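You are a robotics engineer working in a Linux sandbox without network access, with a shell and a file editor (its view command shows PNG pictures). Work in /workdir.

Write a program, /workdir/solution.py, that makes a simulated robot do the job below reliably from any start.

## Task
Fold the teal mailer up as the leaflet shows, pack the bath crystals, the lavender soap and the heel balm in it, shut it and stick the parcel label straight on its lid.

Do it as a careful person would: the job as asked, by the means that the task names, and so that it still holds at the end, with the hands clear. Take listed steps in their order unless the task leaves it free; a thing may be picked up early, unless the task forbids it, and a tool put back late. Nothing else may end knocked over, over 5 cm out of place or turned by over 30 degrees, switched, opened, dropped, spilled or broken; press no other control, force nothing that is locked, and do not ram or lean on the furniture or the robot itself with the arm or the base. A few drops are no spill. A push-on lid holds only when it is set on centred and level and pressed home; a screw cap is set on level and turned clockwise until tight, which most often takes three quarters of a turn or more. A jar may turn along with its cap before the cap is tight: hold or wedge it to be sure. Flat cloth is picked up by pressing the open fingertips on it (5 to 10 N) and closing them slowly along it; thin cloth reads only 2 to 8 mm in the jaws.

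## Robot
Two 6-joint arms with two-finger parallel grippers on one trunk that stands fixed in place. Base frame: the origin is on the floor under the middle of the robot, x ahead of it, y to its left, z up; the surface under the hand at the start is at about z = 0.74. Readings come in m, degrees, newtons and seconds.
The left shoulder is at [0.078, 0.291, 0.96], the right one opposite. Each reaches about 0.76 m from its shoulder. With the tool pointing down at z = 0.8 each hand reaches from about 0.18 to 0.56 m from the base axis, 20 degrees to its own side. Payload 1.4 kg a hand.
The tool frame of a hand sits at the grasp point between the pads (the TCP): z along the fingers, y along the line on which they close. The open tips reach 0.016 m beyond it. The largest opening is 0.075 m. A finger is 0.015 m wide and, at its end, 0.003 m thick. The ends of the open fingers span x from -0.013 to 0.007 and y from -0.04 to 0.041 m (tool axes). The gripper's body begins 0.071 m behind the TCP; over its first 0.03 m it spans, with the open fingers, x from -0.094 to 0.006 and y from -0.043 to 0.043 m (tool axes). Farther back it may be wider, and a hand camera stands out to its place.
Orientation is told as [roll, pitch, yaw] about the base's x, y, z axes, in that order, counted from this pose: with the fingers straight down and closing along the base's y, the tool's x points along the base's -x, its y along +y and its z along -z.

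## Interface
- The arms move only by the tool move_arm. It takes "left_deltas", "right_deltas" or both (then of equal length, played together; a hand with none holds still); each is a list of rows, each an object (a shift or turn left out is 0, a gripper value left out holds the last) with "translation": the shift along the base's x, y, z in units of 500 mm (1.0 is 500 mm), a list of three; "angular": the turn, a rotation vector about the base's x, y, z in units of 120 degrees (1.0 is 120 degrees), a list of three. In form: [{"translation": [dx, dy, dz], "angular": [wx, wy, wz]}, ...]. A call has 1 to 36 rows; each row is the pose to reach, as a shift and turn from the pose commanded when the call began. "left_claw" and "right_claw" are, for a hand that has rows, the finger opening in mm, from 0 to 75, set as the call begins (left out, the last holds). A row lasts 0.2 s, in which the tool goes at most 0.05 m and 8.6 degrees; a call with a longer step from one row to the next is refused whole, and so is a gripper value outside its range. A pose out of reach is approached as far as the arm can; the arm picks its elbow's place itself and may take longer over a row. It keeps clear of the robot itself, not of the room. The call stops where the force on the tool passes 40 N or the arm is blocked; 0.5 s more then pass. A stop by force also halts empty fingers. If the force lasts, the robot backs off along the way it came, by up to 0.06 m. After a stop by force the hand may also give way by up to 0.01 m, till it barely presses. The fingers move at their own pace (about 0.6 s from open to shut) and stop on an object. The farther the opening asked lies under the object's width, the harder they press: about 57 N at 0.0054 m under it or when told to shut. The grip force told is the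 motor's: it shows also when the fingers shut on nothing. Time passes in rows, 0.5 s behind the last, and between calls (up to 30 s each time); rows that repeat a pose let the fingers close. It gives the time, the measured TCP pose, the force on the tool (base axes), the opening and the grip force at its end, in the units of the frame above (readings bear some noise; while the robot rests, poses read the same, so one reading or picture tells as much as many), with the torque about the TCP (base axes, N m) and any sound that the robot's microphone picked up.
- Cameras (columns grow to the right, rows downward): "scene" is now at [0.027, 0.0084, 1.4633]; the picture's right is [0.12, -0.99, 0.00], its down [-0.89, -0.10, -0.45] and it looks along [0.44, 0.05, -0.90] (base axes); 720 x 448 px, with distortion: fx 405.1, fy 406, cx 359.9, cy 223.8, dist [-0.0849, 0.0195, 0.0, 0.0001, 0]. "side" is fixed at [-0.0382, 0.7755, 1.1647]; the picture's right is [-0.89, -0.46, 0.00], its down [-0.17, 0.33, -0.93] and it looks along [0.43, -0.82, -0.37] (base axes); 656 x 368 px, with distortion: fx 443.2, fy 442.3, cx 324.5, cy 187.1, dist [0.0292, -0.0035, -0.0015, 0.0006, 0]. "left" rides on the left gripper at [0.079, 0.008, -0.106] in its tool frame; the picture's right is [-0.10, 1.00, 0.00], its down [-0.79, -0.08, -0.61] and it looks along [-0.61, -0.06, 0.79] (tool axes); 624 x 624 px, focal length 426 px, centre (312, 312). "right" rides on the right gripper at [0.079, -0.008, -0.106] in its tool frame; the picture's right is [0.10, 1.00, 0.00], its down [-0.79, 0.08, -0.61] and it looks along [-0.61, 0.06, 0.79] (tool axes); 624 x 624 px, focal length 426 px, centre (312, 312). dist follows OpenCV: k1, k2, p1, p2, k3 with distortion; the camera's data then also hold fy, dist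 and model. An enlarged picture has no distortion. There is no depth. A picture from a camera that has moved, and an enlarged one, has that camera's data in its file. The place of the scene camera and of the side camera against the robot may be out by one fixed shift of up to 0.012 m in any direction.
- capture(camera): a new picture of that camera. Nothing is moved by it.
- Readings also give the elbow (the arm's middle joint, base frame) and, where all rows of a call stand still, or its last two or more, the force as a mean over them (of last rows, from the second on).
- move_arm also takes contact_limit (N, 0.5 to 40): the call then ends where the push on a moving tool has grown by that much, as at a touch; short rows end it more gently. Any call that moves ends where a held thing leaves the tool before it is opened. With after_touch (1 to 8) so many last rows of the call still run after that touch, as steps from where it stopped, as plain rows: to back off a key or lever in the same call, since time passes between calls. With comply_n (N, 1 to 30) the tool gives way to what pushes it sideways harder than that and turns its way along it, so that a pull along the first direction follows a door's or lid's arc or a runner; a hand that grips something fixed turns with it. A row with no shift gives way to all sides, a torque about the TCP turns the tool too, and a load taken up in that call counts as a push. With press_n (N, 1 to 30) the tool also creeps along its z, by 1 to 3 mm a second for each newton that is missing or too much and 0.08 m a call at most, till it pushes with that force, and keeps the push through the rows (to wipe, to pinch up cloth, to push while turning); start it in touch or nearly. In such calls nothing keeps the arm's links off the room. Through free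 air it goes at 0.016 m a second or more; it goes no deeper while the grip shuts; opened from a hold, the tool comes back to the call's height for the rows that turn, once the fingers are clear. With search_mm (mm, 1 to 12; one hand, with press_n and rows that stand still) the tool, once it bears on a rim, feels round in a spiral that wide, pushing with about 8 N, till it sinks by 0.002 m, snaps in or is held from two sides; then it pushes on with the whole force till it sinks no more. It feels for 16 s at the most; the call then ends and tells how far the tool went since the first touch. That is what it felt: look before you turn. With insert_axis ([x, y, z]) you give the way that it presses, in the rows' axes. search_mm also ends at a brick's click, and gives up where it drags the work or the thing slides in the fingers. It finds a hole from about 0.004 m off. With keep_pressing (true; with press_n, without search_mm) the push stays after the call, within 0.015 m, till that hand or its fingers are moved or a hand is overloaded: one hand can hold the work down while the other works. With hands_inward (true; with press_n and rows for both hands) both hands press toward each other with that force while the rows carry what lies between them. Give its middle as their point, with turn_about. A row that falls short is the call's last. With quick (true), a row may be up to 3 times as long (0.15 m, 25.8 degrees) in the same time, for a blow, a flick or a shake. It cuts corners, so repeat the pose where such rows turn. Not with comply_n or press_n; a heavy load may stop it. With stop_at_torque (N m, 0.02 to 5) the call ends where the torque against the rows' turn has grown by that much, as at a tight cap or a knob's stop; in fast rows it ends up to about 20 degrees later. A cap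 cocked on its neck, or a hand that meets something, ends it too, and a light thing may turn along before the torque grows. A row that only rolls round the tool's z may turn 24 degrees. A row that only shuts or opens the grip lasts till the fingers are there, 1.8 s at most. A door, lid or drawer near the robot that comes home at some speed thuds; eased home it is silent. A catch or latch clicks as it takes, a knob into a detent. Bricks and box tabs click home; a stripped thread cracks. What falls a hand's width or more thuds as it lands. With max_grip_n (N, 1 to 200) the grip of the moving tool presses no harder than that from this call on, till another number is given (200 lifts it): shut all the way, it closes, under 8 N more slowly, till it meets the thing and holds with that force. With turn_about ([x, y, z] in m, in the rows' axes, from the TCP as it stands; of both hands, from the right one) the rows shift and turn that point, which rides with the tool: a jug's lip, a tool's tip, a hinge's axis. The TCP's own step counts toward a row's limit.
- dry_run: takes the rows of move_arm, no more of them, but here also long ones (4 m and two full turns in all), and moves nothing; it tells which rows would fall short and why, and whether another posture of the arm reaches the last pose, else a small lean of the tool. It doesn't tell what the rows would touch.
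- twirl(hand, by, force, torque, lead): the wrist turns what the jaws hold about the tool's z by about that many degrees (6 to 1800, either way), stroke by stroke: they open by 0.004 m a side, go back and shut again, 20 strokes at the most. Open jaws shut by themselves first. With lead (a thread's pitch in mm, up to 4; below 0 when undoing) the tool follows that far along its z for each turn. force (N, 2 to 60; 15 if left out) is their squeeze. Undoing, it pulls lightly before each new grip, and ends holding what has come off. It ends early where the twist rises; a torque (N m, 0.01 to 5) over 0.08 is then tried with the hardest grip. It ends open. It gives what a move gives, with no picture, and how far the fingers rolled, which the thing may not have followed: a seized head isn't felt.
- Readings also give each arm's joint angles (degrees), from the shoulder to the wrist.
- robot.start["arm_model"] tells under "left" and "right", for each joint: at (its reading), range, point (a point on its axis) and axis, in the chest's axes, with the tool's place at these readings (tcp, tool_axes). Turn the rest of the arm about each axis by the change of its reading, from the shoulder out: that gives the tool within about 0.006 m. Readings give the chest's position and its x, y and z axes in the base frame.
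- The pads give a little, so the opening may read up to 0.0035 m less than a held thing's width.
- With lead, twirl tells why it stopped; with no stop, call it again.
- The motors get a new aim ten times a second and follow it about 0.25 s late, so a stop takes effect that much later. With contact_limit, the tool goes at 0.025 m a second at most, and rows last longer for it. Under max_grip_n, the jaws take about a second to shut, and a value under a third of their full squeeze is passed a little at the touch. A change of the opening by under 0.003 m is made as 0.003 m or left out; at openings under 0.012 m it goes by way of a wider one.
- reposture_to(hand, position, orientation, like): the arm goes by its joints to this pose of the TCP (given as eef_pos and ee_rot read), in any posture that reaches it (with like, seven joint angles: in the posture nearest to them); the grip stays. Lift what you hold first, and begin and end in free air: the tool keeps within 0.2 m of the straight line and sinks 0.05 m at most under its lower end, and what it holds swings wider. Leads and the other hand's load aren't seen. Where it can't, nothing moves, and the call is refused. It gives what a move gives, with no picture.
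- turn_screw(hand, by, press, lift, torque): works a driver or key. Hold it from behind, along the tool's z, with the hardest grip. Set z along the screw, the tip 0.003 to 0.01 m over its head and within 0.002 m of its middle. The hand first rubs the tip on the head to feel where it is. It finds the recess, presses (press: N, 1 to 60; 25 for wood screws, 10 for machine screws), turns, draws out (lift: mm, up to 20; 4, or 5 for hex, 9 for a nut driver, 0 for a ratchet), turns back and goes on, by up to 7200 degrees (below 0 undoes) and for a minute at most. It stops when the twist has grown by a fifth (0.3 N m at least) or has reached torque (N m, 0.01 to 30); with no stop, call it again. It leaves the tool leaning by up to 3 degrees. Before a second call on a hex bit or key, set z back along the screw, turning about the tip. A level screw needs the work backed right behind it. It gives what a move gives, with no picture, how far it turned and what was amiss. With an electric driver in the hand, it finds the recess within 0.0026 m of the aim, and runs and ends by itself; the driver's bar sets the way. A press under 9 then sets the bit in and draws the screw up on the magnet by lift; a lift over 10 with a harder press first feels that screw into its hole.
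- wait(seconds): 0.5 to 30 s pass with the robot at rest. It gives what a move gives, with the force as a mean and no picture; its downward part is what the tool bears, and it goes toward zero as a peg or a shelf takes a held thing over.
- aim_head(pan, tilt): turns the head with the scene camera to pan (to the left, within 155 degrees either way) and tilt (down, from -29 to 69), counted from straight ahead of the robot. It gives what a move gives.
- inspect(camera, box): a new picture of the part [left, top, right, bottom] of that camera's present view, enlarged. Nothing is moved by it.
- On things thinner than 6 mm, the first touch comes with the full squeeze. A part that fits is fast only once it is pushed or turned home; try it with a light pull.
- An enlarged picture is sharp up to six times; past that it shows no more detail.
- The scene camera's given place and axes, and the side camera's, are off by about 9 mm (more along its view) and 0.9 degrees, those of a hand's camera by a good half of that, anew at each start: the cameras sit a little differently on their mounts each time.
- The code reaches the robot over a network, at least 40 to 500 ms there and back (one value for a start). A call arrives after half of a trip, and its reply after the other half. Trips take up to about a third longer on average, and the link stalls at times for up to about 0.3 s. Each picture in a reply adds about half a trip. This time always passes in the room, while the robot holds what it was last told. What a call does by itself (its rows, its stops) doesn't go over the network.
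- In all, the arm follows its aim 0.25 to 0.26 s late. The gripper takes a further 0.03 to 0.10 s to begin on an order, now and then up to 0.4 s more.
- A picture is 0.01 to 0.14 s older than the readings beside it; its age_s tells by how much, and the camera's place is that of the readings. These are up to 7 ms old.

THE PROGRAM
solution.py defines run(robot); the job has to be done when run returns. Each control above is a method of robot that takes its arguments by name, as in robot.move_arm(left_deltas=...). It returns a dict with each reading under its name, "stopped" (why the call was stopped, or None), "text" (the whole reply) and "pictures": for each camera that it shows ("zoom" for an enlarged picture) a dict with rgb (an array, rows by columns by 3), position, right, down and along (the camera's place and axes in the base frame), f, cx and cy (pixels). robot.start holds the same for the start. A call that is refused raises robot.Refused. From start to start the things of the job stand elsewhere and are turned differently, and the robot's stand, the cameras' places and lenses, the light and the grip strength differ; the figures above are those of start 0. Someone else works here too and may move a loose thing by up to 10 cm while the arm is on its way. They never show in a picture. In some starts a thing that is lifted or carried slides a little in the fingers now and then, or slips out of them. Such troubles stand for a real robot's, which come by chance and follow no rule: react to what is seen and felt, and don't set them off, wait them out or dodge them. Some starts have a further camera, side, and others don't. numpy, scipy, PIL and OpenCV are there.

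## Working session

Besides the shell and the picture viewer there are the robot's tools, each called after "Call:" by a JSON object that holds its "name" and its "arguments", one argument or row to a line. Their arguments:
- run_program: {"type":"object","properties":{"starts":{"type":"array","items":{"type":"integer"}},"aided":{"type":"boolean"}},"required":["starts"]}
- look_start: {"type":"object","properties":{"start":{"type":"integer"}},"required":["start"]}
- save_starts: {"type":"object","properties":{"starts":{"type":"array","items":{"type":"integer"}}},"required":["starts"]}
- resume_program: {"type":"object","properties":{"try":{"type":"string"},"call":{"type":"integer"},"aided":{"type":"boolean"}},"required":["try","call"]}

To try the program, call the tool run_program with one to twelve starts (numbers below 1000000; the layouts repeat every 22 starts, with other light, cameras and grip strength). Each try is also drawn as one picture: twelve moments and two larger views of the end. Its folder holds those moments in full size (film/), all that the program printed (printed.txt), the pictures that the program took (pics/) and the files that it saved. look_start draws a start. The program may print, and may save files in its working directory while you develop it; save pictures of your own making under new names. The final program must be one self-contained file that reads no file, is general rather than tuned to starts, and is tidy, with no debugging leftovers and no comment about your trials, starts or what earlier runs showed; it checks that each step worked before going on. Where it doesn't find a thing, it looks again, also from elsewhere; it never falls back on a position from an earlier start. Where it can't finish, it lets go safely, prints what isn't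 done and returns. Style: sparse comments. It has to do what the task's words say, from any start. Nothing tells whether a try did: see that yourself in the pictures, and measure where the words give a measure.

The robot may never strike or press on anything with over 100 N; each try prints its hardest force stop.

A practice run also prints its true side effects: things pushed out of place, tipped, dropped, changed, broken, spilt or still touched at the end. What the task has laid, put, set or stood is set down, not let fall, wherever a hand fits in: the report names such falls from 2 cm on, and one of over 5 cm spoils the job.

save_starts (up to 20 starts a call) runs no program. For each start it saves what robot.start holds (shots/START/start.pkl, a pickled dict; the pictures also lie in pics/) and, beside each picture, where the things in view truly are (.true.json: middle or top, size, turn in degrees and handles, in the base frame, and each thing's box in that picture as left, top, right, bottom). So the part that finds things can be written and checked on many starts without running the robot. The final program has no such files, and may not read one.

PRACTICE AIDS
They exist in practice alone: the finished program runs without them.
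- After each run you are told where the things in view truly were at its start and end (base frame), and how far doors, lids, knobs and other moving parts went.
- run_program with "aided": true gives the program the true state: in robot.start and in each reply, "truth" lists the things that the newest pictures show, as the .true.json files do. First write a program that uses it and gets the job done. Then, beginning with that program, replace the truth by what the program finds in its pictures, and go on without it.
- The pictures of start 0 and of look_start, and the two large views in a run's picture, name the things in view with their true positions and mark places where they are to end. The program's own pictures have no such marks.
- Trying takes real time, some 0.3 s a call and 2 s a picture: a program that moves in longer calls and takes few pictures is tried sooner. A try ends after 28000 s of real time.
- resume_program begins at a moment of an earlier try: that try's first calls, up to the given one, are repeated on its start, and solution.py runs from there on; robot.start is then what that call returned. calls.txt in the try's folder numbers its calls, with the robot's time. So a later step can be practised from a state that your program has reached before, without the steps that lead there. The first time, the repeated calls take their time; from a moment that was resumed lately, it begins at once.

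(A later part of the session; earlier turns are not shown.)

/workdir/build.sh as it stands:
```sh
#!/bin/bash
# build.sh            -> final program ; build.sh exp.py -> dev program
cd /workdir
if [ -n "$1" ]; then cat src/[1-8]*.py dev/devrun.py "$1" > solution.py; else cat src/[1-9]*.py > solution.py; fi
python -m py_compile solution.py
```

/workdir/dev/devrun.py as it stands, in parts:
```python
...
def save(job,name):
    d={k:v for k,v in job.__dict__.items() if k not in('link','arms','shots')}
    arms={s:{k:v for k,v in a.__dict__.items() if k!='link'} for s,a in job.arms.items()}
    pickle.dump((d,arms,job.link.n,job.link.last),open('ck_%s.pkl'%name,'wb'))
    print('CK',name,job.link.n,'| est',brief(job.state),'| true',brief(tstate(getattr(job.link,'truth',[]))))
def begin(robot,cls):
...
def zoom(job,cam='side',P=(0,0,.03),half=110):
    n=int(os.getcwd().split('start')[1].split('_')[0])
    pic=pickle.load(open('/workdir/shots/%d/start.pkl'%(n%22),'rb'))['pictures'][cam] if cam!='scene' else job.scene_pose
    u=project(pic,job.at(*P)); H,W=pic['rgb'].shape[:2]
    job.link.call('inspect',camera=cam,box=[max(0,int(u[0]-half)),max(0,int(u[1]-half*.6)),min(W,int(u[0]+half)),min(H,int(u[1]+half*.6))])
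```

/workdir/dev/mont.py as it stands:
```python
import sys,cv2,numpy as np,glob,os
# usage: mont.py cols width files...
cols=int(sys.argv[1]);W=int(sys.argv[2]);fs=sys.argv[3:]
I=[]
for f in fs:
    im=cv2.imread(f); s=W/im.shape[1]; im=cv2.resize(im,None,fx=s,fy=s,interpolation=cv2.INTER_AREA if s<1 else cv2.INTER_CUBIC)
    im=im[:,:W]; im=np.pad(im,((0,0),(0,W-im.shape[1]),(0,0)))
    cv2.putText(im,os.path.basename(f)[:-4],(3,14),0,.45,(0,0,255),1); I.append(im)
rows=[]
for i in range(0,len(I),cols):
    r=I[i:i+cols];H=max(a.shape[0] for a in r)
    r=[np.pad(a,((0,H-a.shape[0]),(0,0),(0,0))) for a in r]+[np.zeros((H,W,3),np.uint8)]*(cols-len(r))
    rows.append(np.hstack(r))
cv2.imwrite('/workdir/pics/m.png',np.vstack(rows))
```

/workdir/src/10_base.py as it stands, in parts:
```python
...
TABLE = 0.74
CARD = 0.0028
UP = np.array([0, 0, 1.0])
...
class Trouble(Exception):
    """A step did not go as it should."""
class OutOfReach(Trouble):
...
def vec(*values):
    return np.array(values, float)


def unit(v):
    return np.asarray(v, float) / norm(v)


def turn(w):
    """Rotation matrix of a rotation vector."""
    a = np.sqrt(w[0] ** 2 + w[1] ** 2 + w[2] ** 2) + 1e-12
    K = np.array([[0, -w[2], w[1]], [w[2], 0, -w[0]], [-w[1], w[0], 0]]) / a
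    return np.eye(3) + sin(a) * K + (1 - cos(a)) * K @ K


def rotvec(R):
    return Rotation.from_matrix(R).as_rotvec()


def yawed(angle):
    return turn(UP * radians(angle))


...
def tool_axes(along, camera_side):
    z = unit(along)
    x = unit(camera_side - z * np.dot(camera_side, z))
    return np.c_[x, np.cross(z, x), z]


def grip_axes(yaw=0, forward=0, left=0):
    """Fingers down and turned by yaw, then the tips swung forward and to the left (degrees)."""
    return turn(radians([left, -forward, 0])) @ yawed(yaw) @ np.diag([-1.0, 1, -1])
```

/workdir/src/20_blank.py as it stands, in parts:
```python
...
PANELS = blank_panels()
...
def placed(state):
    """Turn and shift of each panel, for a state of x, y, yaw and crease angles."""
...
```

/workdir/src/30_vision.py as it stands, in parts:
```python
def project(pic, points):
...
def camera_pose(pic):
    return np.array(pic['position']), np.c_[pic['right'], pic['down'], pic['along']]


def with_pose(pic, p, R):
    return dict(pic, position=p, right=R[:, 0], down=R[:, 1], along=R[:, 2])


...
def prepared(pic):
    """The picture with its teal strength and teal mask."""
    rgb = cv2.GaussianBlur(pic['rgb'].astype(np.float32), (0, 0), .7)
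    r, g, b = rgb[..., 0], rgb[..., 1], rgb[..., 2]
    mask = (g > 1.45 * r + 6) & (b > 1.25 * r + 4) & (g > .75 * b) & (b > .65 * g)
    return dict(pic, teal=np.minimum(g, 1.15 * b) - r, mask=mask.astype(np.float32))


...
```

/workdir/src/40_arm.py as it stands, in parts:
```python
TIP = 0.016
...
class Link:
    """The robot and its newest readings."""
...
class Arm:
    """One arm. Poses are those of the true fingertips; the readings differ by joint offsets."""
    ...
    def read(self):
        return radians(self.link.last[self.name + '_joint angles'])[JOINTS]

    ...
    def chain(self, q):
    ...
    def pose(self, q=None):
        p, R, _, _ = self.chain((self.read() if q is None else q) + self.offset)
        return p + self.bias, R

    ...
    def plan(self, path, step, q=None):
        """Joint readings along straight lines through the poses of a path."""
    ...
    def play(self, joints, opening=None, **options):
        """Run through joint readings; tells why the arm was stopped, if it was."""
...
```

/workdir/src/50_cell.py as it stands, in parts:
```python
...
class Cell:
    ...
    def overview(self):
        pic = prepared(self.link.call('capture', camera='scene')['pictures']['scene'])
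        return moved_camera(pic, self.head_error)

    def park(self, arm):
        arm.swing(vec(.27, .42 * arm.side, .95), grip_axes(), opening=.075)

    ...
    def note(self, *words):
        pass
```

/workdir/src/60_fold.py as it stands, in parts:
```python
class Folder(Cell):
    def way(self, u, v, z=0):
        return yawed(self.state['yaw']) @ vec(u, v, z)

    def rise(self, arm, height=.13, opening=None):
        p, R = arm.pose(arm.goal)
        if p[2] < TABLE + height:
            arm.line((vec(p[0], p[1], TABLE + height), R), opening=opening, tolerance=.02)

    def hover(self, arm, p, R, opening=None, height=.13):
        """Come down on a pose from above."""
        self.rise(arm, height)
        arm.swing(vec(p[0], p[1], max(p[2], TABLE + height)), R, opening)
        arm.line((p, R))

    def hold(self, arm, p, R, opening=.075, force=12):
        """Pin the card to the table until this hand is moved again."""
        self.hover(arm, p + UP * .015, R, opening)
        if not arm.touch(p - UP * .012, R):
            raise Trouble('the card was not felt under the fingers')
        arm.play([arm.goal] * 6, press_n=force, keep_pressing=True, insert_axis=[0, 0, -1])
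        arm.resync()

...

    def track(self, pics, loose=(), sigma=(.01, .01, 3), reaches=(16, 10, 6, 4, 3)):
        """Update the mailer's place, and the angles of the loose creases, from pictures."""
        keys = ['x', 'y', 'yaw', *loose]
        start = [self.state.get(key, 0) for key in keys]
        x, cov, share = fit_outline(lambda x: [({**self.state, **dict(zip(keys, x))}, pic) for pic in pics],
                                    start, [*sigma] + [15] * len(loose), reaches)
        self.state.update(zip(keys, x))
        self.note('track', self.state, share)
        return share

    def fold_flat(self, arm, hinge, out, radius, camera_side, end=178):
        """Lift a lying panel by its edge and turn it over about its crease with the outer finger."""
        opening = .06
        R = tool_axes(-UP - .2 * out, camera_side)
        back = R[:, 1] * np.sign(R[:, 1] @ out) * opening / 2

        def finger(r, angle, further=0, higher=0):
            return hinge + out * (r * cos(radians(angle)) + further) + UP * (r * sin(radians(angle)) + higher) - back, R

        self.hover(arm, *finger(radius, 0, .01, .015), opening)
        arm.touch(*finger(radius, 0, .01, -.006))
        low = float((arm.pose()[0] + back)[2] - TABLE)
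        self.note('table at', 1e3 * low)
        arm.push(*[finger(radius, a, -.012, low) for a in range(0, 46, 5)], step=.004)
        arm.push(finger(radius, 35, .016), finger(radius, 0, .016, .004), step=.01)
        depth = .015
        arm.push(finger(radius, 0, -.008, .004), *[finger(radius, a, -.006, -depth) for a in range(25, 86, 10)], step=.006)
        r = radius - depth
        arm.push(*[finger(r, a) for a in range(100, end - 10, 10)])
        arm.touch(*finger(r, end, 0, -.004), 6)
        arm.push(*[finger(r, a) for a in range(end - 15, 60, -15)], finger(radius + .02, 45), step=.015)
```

Call:
{"name": "resume_program", "arguments": {
  "try": "023_start0",
  "call": 71,
  "aided": true
}}

```text
start 0: the program ran to its end; ended at 179 s after 29 calls; force stops 0; side effects: gift box right side is still touched; picture: runs/024_start0/film.png
truly, at the start (base frame, m): teal mailer middle [0.345, 0.034, 0.741], turned -94.0 degrees; bath crystals middle [0.48, 0.276, 0.748], turned -140.0 degrees; teal mailer inside top [0.349, 0.034, 0.743], turned -94.0 degrees; lavender soap middle [0.407, 0.4, 0.748], turned 60.0 degrees; heel balm middle [0.299, -0.25, 0.748], turned -10.0 degrees; parcel label middle [0.506, -0.308, 0.815], turned -117.0 degrees; teal mailer right front ear middle [0.249, -0.081, 0.741], turned to -0.0 degrees (shut 90.0, open 0.0); teal mailer right outer wall middle [0.338, -0.096, 0.741], turned to -0.0 degrees (shut 90.0, open 0.0); teal mailer right wall top middle [0.335, -0.13, 0.741], turned to 0.0 degrees (shut 90.0, open 0.0); teal mailer front wall middle [0.255, 0.04, 0.741], turned to 0.0 degrees (shut 90.0, open 0.0); teal mailer left front ear middle [0.264, 0.161, 0.741], turned to -0.0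 degrees (shut 90.0, open 0.0); teal mailer left outer wall middle [0.353, 0.164, 0.741], turned to -0.0 degrees (shut 90.0, open 0.0); teal mailer right inner wall middle [0.333, -0.165, 0.741], turned to 0.0 degrees (shut 90.0, open 0.0); teal mailer left wall top middle [0.356, 0.199, 0.741], turned to 0.0 degrees (shut 90.0, open 0.0); teal mailer left inner wall middle [0.358, 0.233, 0.741], turned to 0.0 degrees (shut 90.0, open 0.0); teal mailer right back ear middle [0.427, -0.092, 0.741], turned to 0.0 degrees (shut 90.0, open 0.0)
truly, at the end (base frame, m): teal mailer middle [0.376, 0.036, 0.742], turned -89.0 degrees; bath crystals middle [0.48, 0.276, 0.748], turned -140.0 degrees; teal mailer inside top [0.38, 0.036, 0.743], turned -89.0 degrees; lavender soap middle [0.407, 0.4, 0.748], turned 60.0 degrees; heel balm middle [0.299, -0.25, 0.748], turned -10.0 degrees; parcel label middle [0.506, -0.308, 0.815], turned -117.0 degrees; teal mailer right outer wall middle [0.378, -0.094, 0.741], turned to -0.0 degrees (shut 90.0, open 0.0); teal mailer right wall top middle [0.378, -0.129, 0.741], turned to 0.3 degrees (shut 90.0, open 0.0); teal mailer right back ear middle [0.467, -0.084, 0.742], turned to 0.0 degrees (shut 90.0, open 0.0); teal mailer front wall middle [0.286, 0.035, 0.742], turned to 0.3 degrees (shut 90.0, open 0.0); teal mailer right inner wall middle [0.379, -0.163, 0.742], turned to -0.0 degrees (shut 90.0, open 0.0); teal mailer left front ear middle [0.285, 0.156, 0.742], turned to 0.0 degrees (shut 90.0, open 0.0); teal mailer left outer wall middle [0.374, 0.166, 0.742], turned to 0.0 degrees (shut 90.0, open 0.0); teal mailer right front ear middle [0.288, -0.086, 0.742], turned to 0.0 degrees (shut 90.0, open 0.0); teal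 mailer back wall middle [0.466, 0.037, 0.742], turned to 0.0 degrees (shut 90.0, open 0.0); teal mailer left wall top middle [0.373, 0.201, 0.742], turned to -0.0 degrees (shut 90.0, open 0.0)
truly, parts that move: teal mailer right front ear turns from 90 (shut) to 0 (open) degrees: -0 at the start, -0 to -0 on the way, 0 at the end; teal mailer right outer wall turns from 90 (shut) to 0 (open) degrees: -0 at the start, -0 to -0 on the way, -0 at the end; teal mailer right wall top turns from 90 (shut) to 0 (open) degrees: 0 at the start, 0 to 0.3 on the way, 0.3 at the end; teal mailer front wall turns from 90 (shut) to 0 (open) degrees: 0 at the start, 0 to 0.3 on the way, 0.3 at the end; teal mailer left front ear turns from 90 (shut) to 0 (open) degrees: -0 at the start, -0 to -0 on the way, 0 at the end; teal mailer left outer wall turns from 90 (shut) to 0 (open) degrees: -0 at the start, -0 to -0 on the way, 0 at the end; teal mailer right inner wall turns from 90 (shut) to 0 (open) degrees: 0 at the start, 0 to 0 on the way, -0 at the end; teal mailer left wall top turns from 90 (shut) to 0 (open) degrees: 0 at the start, 0 to 0 on the way, -0 at the end
track (373,36,1.7)  0.838
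CK hold 76 | est (373,36,1.7)  | true (374,36,1.0) 
[-0.0294 -0.0009 -0.0059]
77 l -103,55,130 at -103,58,128 F1,-0,0 w60.1  (374,36,1.0) 
78 l -103,55,21 at -102,55,21 F-1,-1,1 w60.1  (374,36,1.0) 
79 l -103,55,-0 at -102,55,6 F-0,0,2 w60.1 stopped in row 6 (left hand):  (374,36,1.0) 
80 l -103,55,2 at -102,55,6 F-2,-0,10 w59.8  (374,36,1.0) 
82 l -97,55,2 at -102,56,5 F-2,1,4 w60.1  (374,36,1.0) 
83 l -93,55,2 at -101,56,5 F-3,1,4 w60.1  (374,36,1.0) 
85 l -89,55,2 at -100,56,4 F-5,-1,5 w60.3  (374,36,1.0) 
86 l -85,55,2 at -100,56,3 F-4,-1,4 w60.3  (374,36,1.0) 
87 l -81,55,2 at -99,57,3 F-4,1,5 w60.3  (374,36,1.0) 
89 l -80,55,8 at -91,59,6 F-0,-0,-1 w60.1  (375,36,1.0) 
91 l -80,55,13 at -86,58,11 F-0,0,-1 w60.1  (376,36,1.0) 
93 l -78,55,19 at -81,54,17 F-1,-1,-1 w60.1  (376,36,1.0) 
94 l -77,55,24 at -79,55,22 F0,0,-2 w60.1  (376,36,1.0) 
95 l -75,55,29 at -77,54,27 F0,-0,-1 w60.1  (376,36,1.0) 
96 l -72,55,34 at -75,54,32 F-1,0,-1 w60.1  (376,36,1.0) 
98 l -69,55,38 at -72,53,37 F-1,-0,-1 w60.1  (376,36,1.0) 
99 l -66,55,43 at -69,54,42 F0,-1,-2 w60.1  (376,36,1.0) 
100 l -62,55,47 at -64,55,46 F0,-0,-1 w60.1  (376,36,1.0)
```

```bash
cd /workdir && python dev/mont.py 3 480 $(ls runs/024_start0/pics/*zoom.png | tail -6)
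```

```text
(no output)
```

View /workdir/pics/m.png

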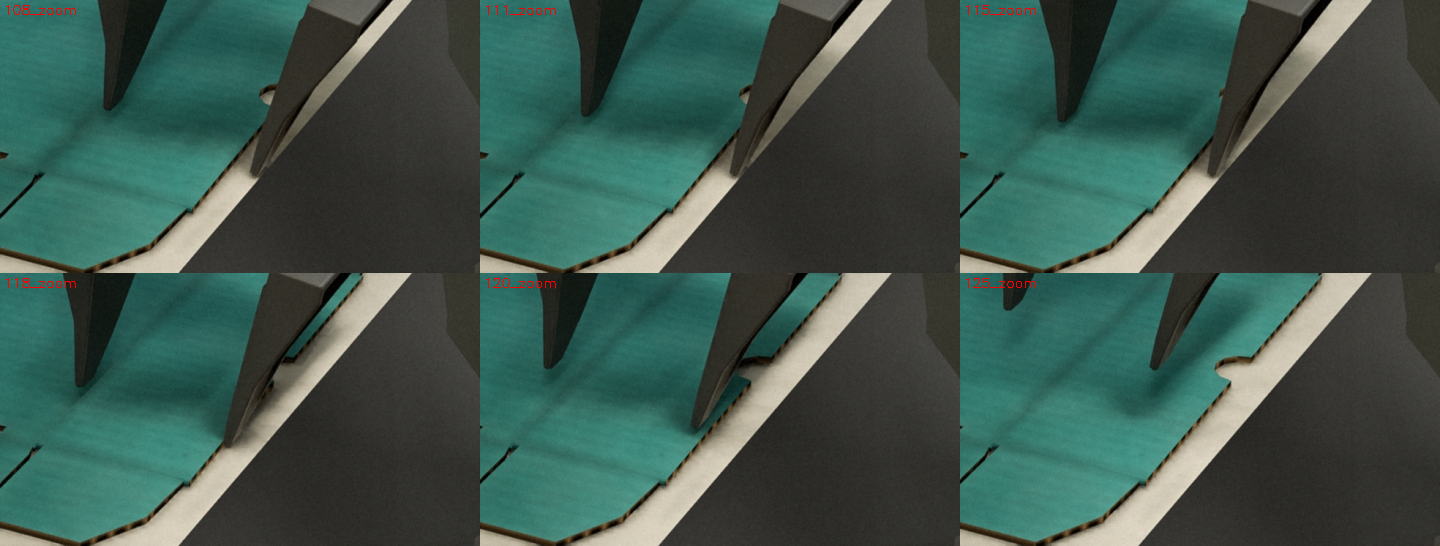

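```bash
cd /workdir && cat > dev/off.py <<'E'
# offline access to the solution's code
import glob
for _f in sorted(glob.glob('/workdir/src/[1-8]*.py')): exec(compile(open(_f).read(),_f,'exec'))
exec(open('/workdir/dev/devrun.py').read())
class FakeRobot:
    def __init__(s,n=0): s.start=pickle.load(open('/workdir/shots/%d/start.pkl'%n,'rb'))
def loadpic(f):
    p={k:(np.array(v) if isinstance(v,list) else v) for k,v in json.load(open(f[:-4]+'.json')).items()}
    p['rgb']=cv2.imread(f)[...,::-1].copy(); return prepared(p)
def alltruth(n):
    T={}
    for f in glob.glob(f'/workdir/shots/{n}/pics/*.true.json'):
        for t in json.load(open(f))['things']: T[t['name']]=t
    return T
def overlay(state,pic):
    im=pic['rgb'].copy()
    for name,(R,t) in placed(state).items():
        P=np.c_[PANELS[name][3],np.zeros(len(PANELS[name][3]))]@R.T+t
        if ((P-pic['position'])@pic['along']).min()<.02: continue
        cv2.polylines(im,[np.round((project(pic,P)-.5)*8).astype(np.int32)],True,(255,0,0),1,cv2.LINE_AA,3)
    return im
E
python - <<'E'
exec(open('/workdir/dev/off.py').read())
for s in (0,19):
    a=Arm(Link(FakeRobot(s)),'left')
    q0,log=pickle.load(open(f'/workdir/runs/017_start{s}/log.pkl','rb'))
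    D=[];T=[]
    for qc,q,F,M,t in log:
        p,R,pts,ax=a.chain(q); p=p-R[:,2]*TIP
        J=np.vstack([np.cross(ax,p-pts).T,ax.T]); T.append(-J.T@np.r_[F,M]); D.append(qc-q)
    D=np.array(D);T=np.array(T)
    for j in range(6):
        c=np.polyfit(D[:,j],T[:,j],1); print(s,j,c.round(2),np.std(T[:,j]-np.polyval(c,D[:,j])).round(3),np.std(T[:,j]).round(3))
E
```

```text
0 0 [14.26 -0.  ] 0.157 0.168
0 1 [ 9.04 -0.04] 0.224 0.248
0 2 [22.17 -0.02] 0.368 0.415
0 3 [ 4.47 -0.02] 0.29 0.291
0 4 [-1.67 -0.  ] 0.074 0.075
0 5 [3.31 0.  ] 0.031 0.039
19 0 [10.7   0.01] 0.177 0.183
19 1 [11.36 -0.01] 0.253 0.288
19 2 [29.89 -0.08] 0.355 0.42
19 3 [ 6.31 -0.01] 0.251 0.254
19 4 [0.32 0.  ] 0.086 0.086
19 5 [2.78 0.  ] 0.035 0.039
```

```bash
cd /workdir && cat > dev/e.py <<'E'
def run(robot):
    global FRICTION_LAG
    FRICTION_LAG=np.zeros(6)
    job=begin(robot,Cell); a=job.arms[1]; log=[]
    for yaw,P in((0,vec(.31,.32,.74)),(-90,vec(.28,.38,.74))):
      A=grip_axes(yaw)
      a.play(a.plan([(P+UP*.1,A),(P+UP*.02,A)],.03),0.0 if yaw==0 else .04)
      for d in [(0,0,-5),(0,0,-10),(0,0,-15),(0,0,-20),(10,0,-20),(20,0,-20),(0,0,-20),(-10,0,-20),(-20,0,-20),(0,0,-20),(0,10,-20),(0,20,-20),(0,0,-20),(0,-10,-20),(0,-20,-20),(0,0,-10),(0,0,20)]:
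        js=a.plan([(P+vec(*d)/1e3,A)],.005); a.play(js+[js[-1]]*5)
        r=job.link.last; log.append((a.aim.copy(),a.read(),r['left_ft_force'],r['left_torque'],r['stopped']))
        print(d,((a.pose()[0]-P)*1e3).round(1),r['left_ft_force'],r['stopped'])
    pickle.dump(log,open('log.pkl','wb'))
E
./build.sh dev/e.py
```

```text
(no output)
```

Call:
{"name": "run_program", "arguments": {
  "starts": [0],
  "aided": true
}}

```text
start 0: the program ran to its end; ended at 90 s after 36 calls; force stops 1, the hardest at 42 N; side effects: none; picture: runs/025_start0/film.png
truly, at the start (base frame, m): teal mailer middle [0.345, 0.034, 0.741], turned -94.0 degrees; bath crystals middle [0.48, 0.276, 0.748], turned -140.0 degrees; teal mailer inside top [0.349, 0.034, 0.743], turned -94.0 degrees; lavender soap middle [0.407, 0.4, 0.748], turned 60.0 degrees; heel balm middle [0.299, -0.25, 0.748], turned -10.0 degrees; parcel label middle [0.506, -0.308, 0.815], turned -117.0 degrees; teal mailer right front ear middle [0.249, -0.081, 0.741], turned to -0.0 degrees (shut 90.0, open 0.0); teal mailer right outer wall middle [0.338, -0.096, 0.741], turned to -0.0 degrees (shut 90.0, open 0.0); teal mailer right wall top middle [0.335, -0.13, 0.741], turned to 0.0 degrees (shut 90.0, open 0.0); teal mailer front wall middle [0.255, 0.04, 0.741], turned to 0.0 degrees (shut 90.0, open 0.0); teal mailer left front ear middle [0.264, 0.161, 0.741], turned to -0.0 degrees (shut 90.0, open 0.0); teal mailer left outer wall middle [0.353, 0.164, 0.741], turned to -0.0 degrees (shut 90.0, open 0.0); teal mailer right inner wall middle [0.333, -0.165, 0.741], turned to 0.0 degrees (shut 90.0, open 0.0); teal mailer left wall top middle [0.356, 0.199, 0.741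], turned to 0.0 degrees (shut 90.0, open 0.0); teal mailer left inner wall middle [0.358, 0.233, 0.741], turned to 0.0 degrees (shut 90.0, open 0.0); teal mailer right back ear middle [0.427, -0.092, 0.741], turned to 0.0 degrees (shut 90.0, open 0.0)
truly, at the end (base frame, m): teal mailer middle [0.345, 0.034, 0.741], turned -94.0 degrees; bath crystals middle [0.48, 0.276, 0.748], turned -140.0 degrees; teal mailer inside top [0.349, 0.034, 0.743], turned -94.0 degrees; lavender soap middle [0.407, 0.4, 0.748], turned 60.0 degrees; heel balm middle [0.299, -0.25, 0.748], turned -10.0 degrees; parcel label middle [0.506, -0.308, 0.815], turned -117.0 degrees; teal mailer left inner wall middle [0.358, 0.233, 0.741], turned to 0.0 degrees (shut 90.0, open 0.0); teal mailer left wall top middle [0.356, 0.199, 0.741], turned to 0.0 degrees (shut 90.0, open 0.0); teal mailer left front ear middle [0.264, 0.161, 0.741], turned to -0.0 degrees (shut 90.0, open 0.0); teal mailer left outer wall middle [0.353, 0.164, 0.741], turned to -0.0 degrees (shut 90.0, open 0.0); teal mailer right front ear middle [0.249, -0.081, 0.741], turned to -0.0 degrees (shut 90.0, open 0.0); teal mailer right outer wall middle [0.338, -0.096, 0.741], turned to -0.0 degrees (shut 90.0, open 0.0); teal mailer right wall top middle [0.335, -0.13, 0.741], turned to 0.0 degrees (shut 90.0, open 0.0); teal mailer front wall middle [0.255, 0.04, 0.741], turned to 0.0 degrees (shut 90.0, open 0.0); teal mailer left back ear middle [0.442, 0.15, 0.741], turned to 0.0 degrees (shut 90.0, open 0.0); teal mailer right inner wall middle [0.333, -0.165, 0.741], turned to 0.0 degrees (shut 90.0, open 0.0)
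truly, parts that move: teal mailer right front ear turns from 90 (shut) to 0 (open) degrees: -0 at the start, -0 to -0 on the way, -0 at the end; teal mailer right outer wall turns from 90 (shut) to 0 (open) degrees: -0 at the start, -0 to -0 on the way, -0 at the end; teal mailer right wall top turns from 90 (shut) to 0 (open) degrees: 0 at the start, 0 to 0 on the way, 0 at the end; teal mailer front wall turns from 90 (shut) to 0 (open) degrees: 0 at the start, 0 to 0 on the way, 0 at the end; teal mailer left front ear turns from 90 (shut) to 0 (open) degrees: -0 at the start, -0 to -0 on the way, -0 at the end; teal mailer left outer wall turns from 90 (shut) to 0 (open) degrees: -0 at the start, -0 to -0 on the way, -0 at the end; teal mailer right inner wall turns from 90 (shut) to 0 (open) degrees: 0 at the start, 0 to 0 on the way, 0 at the end; teal mailer left wall top turns from 90 (shut) to 0 (open) degrees: 0 at the start, 0 to 0 on the way, 0 at the end
(0, 0, -5) [ 2.9 -0.8 -1. ] [0.3, 0.0, 3.0] None
(0, 0, -10) [ 3.  -0.7 -1.5] [0.2, -0.6, 7.2] None
(0, 0, -15) [ 3.  -0.7 -2. ] [-1.0, -0.5, 11.4] None
(0, 0, -20) [ 3.  -0.7 -2. ] [-2.8, -0.4, 16.2] None
(10, 0, -20) [ 3.5 -0.7 -2. ] [-2.5, -0.6, 15.1] None
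(20, 0, -20) [ 3.8 -1.1 -1.6] [-2.8, 0.2, 14.4] None
(0, 0, -20) [ 3.3 -0.3 -2. ] [1.1, 0.1, 18.4] None
(-10, 0, -20) [ 3.2 -0.7 -1.6] [2.8, -0.4, 18.6] None
(-20, 0, -20) [ 2.5 -0.3 -1.8] [2.4, -0.2, 19.6] None
(0, 0, -20) [ 3.8 -0.5 -1.9] [-1.2, -0.8, 16.5] None
(0, 10, -20) [ 2.8  0.9 -2. ] [-2.1, -3.0, 17.0] None
(0, 20, -20) [ 2.9  1.7 -2.2] [-1.0, -4.4, 17.0] None
(0, 0, -20) [ 3.2 -1.6 -2.1] [-0.2, 0.4, 18.0] None
(0, -10, -20) [ 3.2 -2.9 -2. ] [0.1, 1.9, 18.0] None
(0, -20, -20) [ 3.9 -3.5 -1.8] [-0.1, 4.0, 16.3] None
(0, 0, -10) [ 3.8 -0.2 -1.2] [1.4, -0.9, 8.4] None
(0, 0, 20) [-1.1  0.  16.1] [0.3, -0.3, 0.1] None
(0, 0, -5) [ 1.6 -0.3  0.7] [-1.0, -2.4, 8.0] None
(0, 0, -10) [ 2.1 -0.2  0.3] [-2.9, -3.4, 15.2] None
(0, 0, -15) [2.2 0.2 0. ] [-5.3, -4.9, 24.3] None
(0, 0, -20) [-0.  -0.1 -2.6] [-7.0, -6.7, 30.8] None
(10, 0, -20) [ 1.1 -0.2 -1.6] [-7.1, -5.8, 30.7] None
(20, 0, -20) [ 2.1 -0.8 -0.2] [-7.6, -5.4, 30.8] None
(0, 0, -20) [ 1.7 -0.3 -0.8] [-4.3, -8.9, 32.4] None
(-10, 0, -20) [ 1.2  0.2 -0.5] [-0.3, -10.0, 32.2] None
(-20, 0, -20) [-2.1 -0.2 -1.2] [0.5, -9.1, 32.3] None
(0, 0, -20) [ 0.8 -0.1 -2.2] [-5.9, -6.5, 29.7] None
(0, 10, -20) [ 0.6  1.2 -2.5] [-6.0, -9.4, 33.1] None
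(0, 20, -20) [1.5 0.  0.9] [-1.4, -1.2, 3.4] stopped in row 3 (left hand): the force on the tool passed its limit at 42 N (the readings are from after the stop); the commanded pose is now the measured one
(0, 0, -20) [ 0.4  0.5 -2.8] [-7.1, -7.9, 36.1] None
(0, -10, -20) [ 0.1 -0.9 -2.6] [-5.3, -3.5, 32.6] None
(0, -20, -20) [ 1.6 -2.6 -1.7] [-5.7, -2.0, 30.9] None
(0, 0, -10) [ 2.2  0.1 -0.1] [-4.3, -6.5, 24.7] None
(0, 0, 20) [-5.3  0.7 13.7] [-0.9, -0.9, -0.5] None
```

```bash
cd /workdir && python - <<'E'
exec(open('/workdir/dev/off.py').read())
a=Arm(Link(FakeRobot(0)),'left')
log=pickle.load(open(f'/workdir/runs/025_start0/log.pkl','rb'))[:28]
D=[];T=[]
for qc,q,F,M,t in log:
    p,R,pts,ax=a.chain(q); p=p-R[:,2]*TIP
    J=np.vstack([np.cross(ax,p-pts).T,ax.T]); T.append(-J.T@np.r_[F,M]); D.append(qc-q)
D=np.array(D);T=np.array(T)
for j in range(6):
    c=np.polyfit(D[:,j],T[:,j],1); print(j,c.round(2),np.std(T[:,j]-np.polyval(c,D[:,j])).round(3),np.std(T[:,j]).round(3))
print(np.c_[degrees(D).round(1),T.round(2)][:17])
E
```

```text
0 [62.96 -0.17] 0.198 0.71
1 [67.59  0.34] 0.653 1.599
2 [71.03  0.19] 0.22 0.918
3 [10.84  0.06] 0.275 0.468
4 [13.46 -0.05] 0.143 0.321
5 [ 6.97 -0.01] 0.065 0.098
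[[-0.1   0.7   0.3  -0.5   0.1  -0.3  -0.02  0.79  0.5  -0.02 -0.02  0.01]
 [-0.1   1.6   0.4  -1.5   0.1  -0.3  -0.19  1.72  0.88 -0.26  0.05  0.  ]
 [-0.1   2.5   0.6  -2.5   0.1  -0.3  -0.12  2.53  0.91 -0.64  0.04 -0.01]
 [-0.1   3.5   0.6  -3.6   0.1  -0.3  -0.05  3.29  0.67 -1.27  0.   -0.02]
 [ 0.    3.2   0.3  -4.9   0.1  -0.2  -0.14  3.15  0.64 -1.23  0.01  0.01]
 [ 0.1   3.    0.   -6.4   0.1  -0.    0.09  2.93  0.36 -1.39 -0.08  0.02]
 [ 0.    2.8   1.6  -4.7   0.1  -0.3  -0.02  4.56  2.53 -0.54 -0.08  0.02]
 [-0.2   3.1   2.   -3.5   0.1  -0.4  -0.14  4.73  3.2  -0.2   0.02 -0.04]
 [-0.3   3.1   2.6  -2.5   0.1  -0.5  -0.11  4.93  3.31 -0.13  0.    0.  ]
 [ 0.    3.4   0.8  -3.7   0.2  -0.2  -0.17  3.76  1.46 -0.84  0.12 -0.05]
 [-0.5   3.3   0.8  -4.    2.   -0.8  -0.76  3.55  0.92 -1.24  0.52 -0.1 ]
 [-1.    3.3   0.7  -4.1   4.2  -1.3  -1.22  3.72  1.28 -1.05  0.89 -0.11]
 [ 0.4   3.    1.3  -4.4   1.2   0.3   0.1   4.3   2.04 -0.71 -0.    0.  ]
 [ 0.8   2.9   1.5  -4.5  -1.    0.7   0.48  4.34  2.17 -0.65 -0.37  0.1 ]
 [ 1.2   2.9   1.5  -4.4  -3.2   1.3   1.07  3.87  1.86 -0.66 -0.84  0.16]
 [ 0.    1.2   1.1  -2.3   0.1  -0.2  -0.23  2.27  1.56 -0.01  0.16 -0.07]
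 [ 0.1  -0.9  -0.    0.5   0.1  -0.1  -0.08  0.09  0.14  0.07  0.02 -0.01]]
```

```bash
cd /workdir && cat > src/40_arm.py <<'E'
TIP = 0.016
JOINTS = [0, 1, 3, 4, 5, 6]
FRICTION_LAG = radians([.2, .7, .5, .35, .36, .4])
STIFFNESS = vec(70, 70, 70, 11, 12, 9)
NO_LOAD = np.zeros(3)


class Link:
    """The robot and its newest readings."""

    def __init__(self, robot):
        self.robot, self.last = robot, robot.start

    def call(self, name, **args):
        reply = getattr(self.robot, name)(**args)
        if 'left_joint angles' in reply:
            self.last = reply
        return reply

    def play(self, plans, **options):
        """Run equally long plans of (joints, load) together; tells why they were stopped, if they were."""
        for k in range(0, len(next(iter(plans.values()))), 36):
            rows = {arm.name + '_deltas': arm.rows(plan[k:k + 36]) for arm, plan in plans.items()}
            reply = self.call('move_arm', **rows, **options)
            if reply['stopped'] or 'out of reach' in reply['text']:
                for arm in plans:
                    arm.resync()
                return reply['stopped'] or 'out of reach'
        return None


class Arm:
    """One arm. Poses are those of the true fingertips; the readings differ by joint offsets."""

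    def __init__(self, link, name):
        self.link, self.name, self.side = link, name, 1 if name == 'left' else -1
        model, chest = link.last['arm_model'][name], np.array(link.last['chest position'])
        self.home = radians(model['at'])[JOINTS]
        self.range = radians(model['range'])[JOINTS]
        self.points = np.array(model['point'])[JOINTS] + chest
        self.axes = np.array([unit(model['axis'][k]) for k in JOINTS])
        self.tool = Rotation.from_matrix(np.array(model['tool_axes']).T).as_matrix()
        self.tip = np.array(model['tcp']) + chest + self.tool[:, 2] * TIP
        self.offset, self.mount = np.zeros(6), np.zeros(6)
        self.resync()

    def resync(self):
        self.goal, self.aim, self.drag, self.load = self.read(), self.read(), np.zeros(6), NO_LOAD

    def read(self):
        return radians(self.link.last[self.name + '_joint angles'])[JOINTS]

    def force(self):
        return np.array(self.link.last[self.name + '_ft_force'])

    def width(self):
        return self.link.last[self.name + '_gripper_width']

    def chain(self, q):
        R, t, points, axes = np.eye(3), np.zeros(3), [], []
        for point, axis, angle in zip(self.points, self.axes, q - self.home):
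            points.append(R @ point + t)
            axes.append(R @ axis)
            step = turn(axis * angle)
            R, t = R @ step, t + R @ (point - step @ point)
        tip = R @ self.tip + t
        return tip, R @ self.tool, np.vstack([np.cross(axes, tip - points).T, np.transpose(axes)])

    def pose(self, q=None):
        return self.chain((self.read() if q is None else q) + self.offset)[:2]

    def solve(self, p, R, q):
        weight, margin = vec(1, 1, 1, .2, .2, .2), radians(3)
        for _ in range(60):
            at, axes, J = self.chain(q + self.offset)
            miss = np.r_[p - at, rotvec(R @ axes.T)] * weight
            if norm(miss) < 1e-4:
                return q
            J = J * weight[:, None]
            step = J.T @ np.linalg.solve(J @ J.T + 2e-5 * np.eye(6), miss)
            q = np.clip(q + step * min(1, .4 / abs(step).max()), self.range[:, 0] + margin, self.range[:, 1] - margin)
        raise OutOfReach(f'the {self.name} hand cannot reach {np.round(p, 3)}')

    def posture(self, p, R):
        for roll in (0, 1.5, -1.5):
            try:
                return self.solve(p, R, np.r_[self.home[:5], roll])
            except OutOfReach as error:
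                failure = error
        raise failure

    def plan(self, path, step, q=None):
        """Joints and loads along straight lines through (point, axes) or (point, axes, force to push with)."""
        q = self.goal if q is None else q
        (p0, R0), load0, plan = self.pose(q), self.load, []
        for p, R, load in ((*stop, NO_LOAD)[:3] for stop in path):
            w = rotvec(R @ R0.T)
            count = int(max(norm(p - p0) / step, degrees(norm(w)) / min(5.5, step * 600), norm(load - load0) / 1.5)) + 1
            for k in np.arange(1, count + 1) / count:
                q = self.solve(p0 + (p - p0) * k, turn(w * k) @ R0, q)
                plan.append((q, load0 + (load - load0) * k))
            p0, R0, load0 = p, R, load
        return plan

    def rows(self, plan):
        """Rows that lead the soft joints by their friction and by what they yield under the load."""
        p0, R0, _ = self.chain(self.aim)
        rows = []
        for q, load in plan:
            self.drag = np.clip(self.drag + (q - self.goal) / radians(.1), -1, 1)
            self.goal, self.load = q, load
            self.aim = q + self.drag * FRICTION_LAG + load @ self.chain(q)[2][:3] / STIFFNESS
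            self.aim = np.clip(self.aim, self.range[:, 0] + .01, self.range[:, 1] - .01)
            p, R, _ = self.chain(self.aim)
            shift = p - p0 - (R[:, 2] - R0[:, 2]) * TIP
            rows.append({'translation': list(shift / .5), 'angular': list(degrees(rotvec(R @ R0.T)) / 120)})
        return rows

    def play(self, plan, opening=None, **options):
        if opening is not None:
            options[self.name + '_claw'] = float(np.clip(opening * 1000, 0, 75))
        return self.link.play({self: plan}, **options)

    def stay(self, rows=1, **options):
        return self.play([(self.goal, self.load)] * rows, **options)

    def settle(self, before, tolerance):
        """In free air: learn from the readings where the command lies, and make good the rest."""
        goal = self.goal
        for attempt in range(4):
            now = self.read()
            moved = (now - before) * self.drag > radians(.15)
            self.aim = np.where(moved, self.aim + .4 * (now + self.drag * FRICTION_LAG - self.aim), self.aim)
            self.aim = np.clip(self.aim, now - 1.6 * FRICTION_LAG, now + 1.6 * FRICTION_LAG)
            (p, R), (want, axes) = self.pose(), self.pose(goal)
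            if attempt == 3 or norm(p - want) + .03 * norm(rotvec(R @ axes.T)) < tolerance:
                break
            before, self.goal = now, now
            self.play([(goal, NO_LOAD)])

    def free(self, plan, opening=None, tolerance=.004):
        before = self.read()
        stop = self.play(plan, opening)
        if stop:
            raise Trouble(f'the {self.name} arm was stopped: {stop}')
        self.settle(before, tolerance)

    def line(self, *path, step=.025, opening=None, tolerance=.004):
        self.free(self.plan(path, step), opening, tolerance)

    def push(self, *path, step=.008, **options):
        """A move that is meant to meet something."""
        return self.play(self.plan(path, step), **options)

    def touch(self, p, R, limit=3):
        return self.push((p, R), step=.004, contact_limit=limit) is not None

    def swing(self, p, R, opening=None, tolerance=.02):
        """Go to a pose by the joints, keeping the fingertips as high as at the lower end."""
        start, end = self.goal, self.posture(p, R)
        floor = min(self.pose(start)[0][2], p[2]) - .005
        poses = [self.pose(start + (end - start) * k) for k in np.linspace(0, 1, 41)]
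        size = max(max(norm(b[0] - a[0]) / .033, degrees(norm(rotvec(b[1] @ a[1].T))) / 6) for a, b in zip(poses, poses[1:]))
        plan = []
        for k in np.linspace(0, 1, int(40 * size) + 2)[1:]:
            q = start + (end - start) * k
            at, axes = self.pose(q)
            plan.append((q if at[2] >= floor else self.solve(vec(at[0], at[1], floor), axes, q), NO_LOAD))
        self.free(plan, opening, tolerance)

    def shoot(self):
        """A picture with the camera's given pose in the tool's frame, and the readings."""
        pic, q = prepared(self.link.call('capture', camera=self.name)['pictures'][self.name]), self.read()
        (p, R, _), (eye, axes) = self.chain(q), camera_pose(pic)
        return with_pose(pic, R.T @ (eye - p), R.T @ axes), q

    def eye(self, pic, q, offset, mount):
        (p, R, _), (eye, axes) = self.chain(q + offset), camera_pose(pic)
        return p + R @ (eye + mount[:3]), R @ turn(mount[3:]) @ axes

    def look(self):
        pic, q = self.shoot()
        return with_pose(pic, *self.eye(pic, q, self.offset, self.mount))


E
python - <<'E'
s=open('/workdir/src/60_fold.py').read()
i=s.index("    def hold"); j=s.index("    def track")
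s=s[:i]+'''    def land(self, arm, p, R, opening):
        self.hover(arm, p + UP * .015, R, opening)
        if not arm.touch(p - UP * .012, R):
            raise Trouble('the card was not felt under the fingers')

    def hold(self, arm, p, R, opening=.075, force=20):
        """Pin the card to the table until this hand is moved again."""
        self.land(arm, p, R, opening)
        arm.push((*arm.pose(), -UP * force * .8))
        arm.stay(4, press_n=force, keep_pressing=True, insert_axis=[0, 0, -1])

    def slide(self, x, y, yaw):
        """Drag the flat blank to a place, with the fingertips of each hand on a side wall."""
        for side, arm in self.arms.items():
            self.land(arm, self.at(-.03, .135 * side, CARD), self.axes(0, 12), .05)
        origin, spin = self.at(0, 0), yaw - self.state['yaw']
        shift = vec(x, y, TABLE) - origin
        count = int((norm(shift) + .14 * abs(radians(spin))) / .005) + 1
        plans = {}
        for arm in self.arms.values():
            p, R = arm.pose()
            path = [(origin + shift * k + yawed(spin * k) @ (p - origin), yawed(spin * k) @ R) for k in np.linspace(0, 1, count + 1)]
            q, plan = arm.goal, [(arm.goal, -UP * f) for f in (1.5, 3, 4.5, 6)]
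            for k, ((p0, _), (p1, R1)) in enumerate(zip(path, path[1:])):
                q = arm.solve(p1, R1, q)
                plan.append((q, -UP * 6 + unit(p1 - p0) * min(k + 1, 2)))
            plans[arm] = plan + [(q, plan[-1][1] * f) for f in (1, 1, .6, .3, 0)]
        self.link.play(plans)
        self.state.update(x=x, y=y, yaw=yaw)
        for arm in self.arms.values():
            self.rise(arm)

'''+s[j:]
i=s.index("    def fold_flat")
s=s[:i]+'''    def fold_flat(self, arm, hinge, out, radius, camera_side, end=178):
        """Lift a lying panel by its edge and turn it over about its crease with the outer finger."""
        opening = .06
        R = tool_axes(-UP - .17 * out, camera_side)
        back = R[:, 1] * np.sign(R[:, 1] @ out) * opening / 2

        def finger(r, angle, further=0, higher=0, inward=0, onward=0):
            radial = out * cos(radians(angle)) + UP * sin(radians(angle))
            tangent = UP * cos(radians(angle)) - out * sin(radians(angle))
            return hinge + radial * r + out * further + UP * higher - back, R, tangent * onward - radial * inward

        self.hover(arm, *finger(radius, 0, .008, .015)[:2], opening)
        arm.touch(*finger(radius, 0, .008, -.006)[:2])
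        low = float((arm.pose()[0] + back)[2] - TABLE)
        self.note('table at', 1e3 * low)
        arm.push(finger(radius, 0, 0, low, 5, -1), step=.004)
        arm.push(*[finger(radius, a, 0, low, 5, .5) for a in range(0, 41, 5)], step=.003)
        arm.push(finger(radius, 35), finger(radius, 30, .016), finger(radius, 0, .016, .005), step=.01)
        depth = .015
        arm.push(finger(radius, 0, -.002, .005), *[finger(radius, a, 0, -depth, 1, .8) for a in range(25, 86, 10)], step=.006)
        r = radius - depth
        arm.push(*[finger(r, a, onward=1) for a in range(100, end - 10, 10)])
        arm.push(finger(r, end, 0, .004, onward=6))
        arm.push(*[finger(r, a) for a in range(end - 15, 60, -15)], finger(radius + .02, 45), step=.015)


'''
open('/workdir/src/60_fold.py','w').write(s)
E
cat > dev/e.py <<'E'
RESUME='018_start0/ck_cal.pkl'
def run(robot):
    job=begin(robot,Folder); L,R=job.arms[1],job.arms[-1]
    L.load=R.load=NO_LOAD
    job.verbose=True
    job.slide(.39,.03,15)
    job.verbose=False;job.park(L); job.park(R); job.track([job.overview()],reaches=(24,16,10,6,4,3))
    job.slide(.39,.03,0)
    job.verbose=False;job.park(L); job.park(R); job.track([job.overview()]); save(job,'slid')
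    job.hold(R,job.at(.035,-.122,CARD),job.axes())
    job.track([job.overview()]); save(job,'hold')
    job.verbose=True
    job.fold_flat(L,job.at(-.059,.055),job.way(-1,0),.063,job.way(0,1))
    job.overview(); zoom(job); save(job,'front')
    A=job.axes(-90)
    job.hover(L,job.at(-.03,.055,.045),A,0)
    L.push(*[(job.at(-.059-.045*cos(radians(a)),.055,.045*sin(radians(a))+.003),A) for a in range(110,-1,-10)])
    L.push((job.at(-.104,.055,.003),A,-UP*5))
    L.push(*[(job.at(-.059-.045*cos(radians(a)),.055,.045*sin(radians(a))+.003),A) for a in range(10,130,10)])
    zoom(job)
E
./build.sh dev/e.py
```

```text
(no output)
```

Call:
{"name": "resume_program", "arguments": {
  "try": "018_start0",
  "call": 56,
  "aided": true
}}

```text
start 0: the program ran to its end; ended at 230 s after 50 calls; force stops 0; side effects: gift box is still touched; gift box right side is still touched; picture: runs/026_start0/film.png
truly, at the start (base frame, m): teal mailer middle [0.345, 0.034, 0.741], turned -94.0 degrees; bath crystals middle [0.48, 0.276, 0.748], turned -140.0 degrees; teal mailer inside top [0.349, 0.034, 0.743], turned -94.0 degrees; lavender soap middle [0.407, 0.4, 0.748], turned 60.0 degrees; heel balm middle [0.299, -0.25, 0.748], turned -10.0 degrees; parcel label middle [0.506, -0.308, 0.815], turned -117.0 degrees; teal mailer right front ear middle [0.249, -0.081, 0.741], turned to -0.0 degrees (shut 90.0, open 0.0); teal mailer right outer wall middle [0.338, -0.096, 0.741], turned to -0.0 degrees (shut 90.0, open 0.0); teal mailer right wall top middle [0.335, -0.13, 0.741], turned to 0.0 degrees (shut 90.0, open 0.0); teal mailer front wall middle [0.255, 0.04, 0.741], turned to 0.0 degrees (shut 90.0, open 0.0); teal mailer left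 front ear middle [0.264, 0.161, 0.741], turned to -0.0 degrees (shut 90.0, open 0.0); teal mailer left outer wall middle [0.353, 0.164, 0.741], turned to -0.0 degrees (shut 90.0, open 0.0); teal mailer right inner wall middle [0.333, -0.165, 0.741], turned to 0.0 degrees (shut 90.0, open 0.0); teal mailer left wall top middle [0.356, 0.199, 0.741], turned to 0.0 degrees (shut 90.0, open 0.0); teal mailer left inner wall middle [0.358, 0.233, 0.741], turned to 0.0 degrees (shut 90.0, open 0.0); teal mailer right back ear middle [0.427, -0.092, 0.741], turned to 0.0 degrees (shut 90.0, open 0.0)
truly, at the end (base frame, m): teal mailer middle [0.387, 0.031, 0.742], turned -87.0 degrees; bath crystals middle [0.48, 0.276, 0.748], turned -140.0 degrees; teal mailer inside top [0.391, 0.031, 0.743], turned -87.0 degrees; lavender soap middle [0.407, 0.4, 0.748], turned 60.0 degrees; heel balm middle [0.299, -0.25, 0.748], turned -10.0 degrees; parcel label middle [0.506, -0.308, 0.815], turned -117.0 degrees; teal mailer right outer wall middle [0.394, -0.099, 0.741], turned to -0.0 degrees (shut 90.0, open 0.0); teal mailer right back ear middle [0.482, -0.086, 0.742], turned to 0.5 degrees (shut 90.0, open 0.0); teal mailer right wall top middle [0.395, -0.134, 0.741], turned to 0.4 degrees (shut 90.0, open 0.0); teal mailer right inner wall middle [0.397, -0.168, 0.742], turned to 0.0 degrees (shut 90.0, open 0.0); teal mailer front wall middle [0.297, 0.026, 0.742], turned to -0.0 degrees (shut 90.0, open 0.0); teal mailer left front ear middle [0.293, 0.148, 0.742], turned to 0.0 degrees (shut 90.0, open 0.0); teal mailer left outer wall middle [0.381, 0.161, 0.742], turned to 0.0 degrees (shut 90.0, open 0.0); teal mailer right front ear middle [0.304, -0.095, 0.742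], turned to 0.0 degrees (shut 90.0, open 0.0); teal mailer left wall top middle [0.379, 0.195, 0.742], turned to 0.0 degrees (shut 90.0, open 0.0); teal mailer back wall middle [0.478, 0.035, 0.741], turned to 0.0 degrees (shut 90.0, open 0.0)
truly, parts that move: teal mailer right front ear turns from 90 (shut) to 0 (open) degrees: -0 at the start, -0 to -0 on the way, 0 at the end; teal mailer right outer wall turns from 90 (shut) to 0 (open) degrees: -0 at the start, -0 to -0 on the way, -0 at the end; teal mailer right wall top turns from 90 (shut) to 0 (open) degrees: 0 at the start, 0 to 0.4 on the way, 0.4 at the end; teal mailer front wall turns from 90 (shut) to 0 (open) degrees: 0 at the start, 0 to 0.4 on the way, -0 at the end; teal mailer left front ear turns from 90 (shut) to 0 (open) degrees: -0 at the start, -0 to -0 on the way, 0 at the end; teal mailer left outer wall turns from 90 (shut) to 0 (open) degrees: -0 at the start, -0 to -0 on the way, 0 at the end; teal mailer right inner wall turns from 90 (shut) to 0 (open) degrees: 0 at the start, 0 to 0 on the way, 0 at the end; teal mailer left wall top turns from 90 (shut) to 0 (open) degrees: 0 at the start, 0 to 0.1 on the way, 0 at the end
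57 l -30,135,130 at -31,134,127 F-1,1,0 w49.9  (345,34,-4.0) 
58 l -30,135,18 at -30,135,18 F-0,0,1 w49.9  (345,34,-4.0) 
59 l -30,135,-9 at -32,135,2 F-2,0,2 w49.9 stopped in row 6 (left hand):  (345,34,-4.0) 
60 r -30,-135,130 at -33,-137,126 F0,-0,-0 w49.9  (345,34,-4.0) 
61 r -30,-135,18 at -31,-134,14 F1,0,1 w49.9  (345,34,-4.0) 
62 r -30,-135,18 at -31,-136,15 F0,0,-1 w49.9  (345,34,-4.0) 
63 r -30,-135,-9 at -30,-135,4 F-1,-0,2 w49.9 stopped in row 5 (right hand): (345,34,-4.0) 
64 l -26,116,2 at -27,115,3 F-2,1,1 w49.9  (378,27,9.0) 
64 r 59,-140,4 at 45,-145,2 F-1,-0,3 w49.9  (378,27,9.0) 
65 l -32,135,130 at -31,134,129 F-0,1,-1 w49.9  (378,27,9.0) 
66 r -30,-135,130 at -31,-134,128 F-1,-0,-1 w49.9  (378,27,9.0) 
track (377,28,9.9)  0.983
track (382,30,4.4)  0.976
CK slid 81 | est (382,30,4.4)  | true (384,29,4.0) 
track (382,30,4.5)  0.850
CK hold 87 | est (382,30,4.5)  | true (384,29,4.0) 
88 l -100,55,130 at -103,56,126 F-0,1,1 w60.1  (384,29,4.0) 
89 l -100,55,20 at -102,55,18 F-0,-1,1 w60.1  (384,29,4.0) 
90 l -100,55,-1 at -102,55,5 F-0,1,2 w60.1 stopped in row 6 (left hand):  (384,29,4.0) 
table at 0.082
91 l -92,55,5 at -87,56,6 F-4,1,0 w60.3  (387,30,3.0) 
92 l -78,55,46 at -60,51,45 F-1,1,-1 w60.1  (387,31,3.0) 
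93 l -108,55,10 at -107,57,9 F-0,-0,1 w60.1  (387,31,3.0) 
94 l -35,55,53 at -31,55,52 F-1,1,0 w60.1  (387,31,3.0) 
95 l 16,55,21 at 16,55,20 F-1,0,0 w60.1  (387,31,3.0) 
96 l 19,55,11 at 13,56,6 F-0,0,6 w59.8  (387,31,3.0) 
97 l -88,55,64 at -88,56,62 F0,-1,-1 w60.1  (387,31,3.0) 
CK front 99 | est (382,30,4.5)  | true (387,31,3.0) 
100 l -88,55,130 at -88,55,130 F0,0,-0 w60.1  (387,31,3.0) 
101 l -30,55,130 at -32,56,131 F-1,2,-1 w0.0  (387,31,3.0) 
102 l -30,55,45 at -28,54,44 F0,-1,0 w0.0  (387,31,3.0) 
103 l -104,55,3 at -104,58,3 F-1,-1,1 w0.0  (387,31,3.0) 
104 l -104,55,3 at -106,59,1 F-1,1,7 w0.0  (387,31,3.0) 
105 l -37,55,42 at -38,57,41 F-1,1,-0 w0.0  (387,31,3.0)
```

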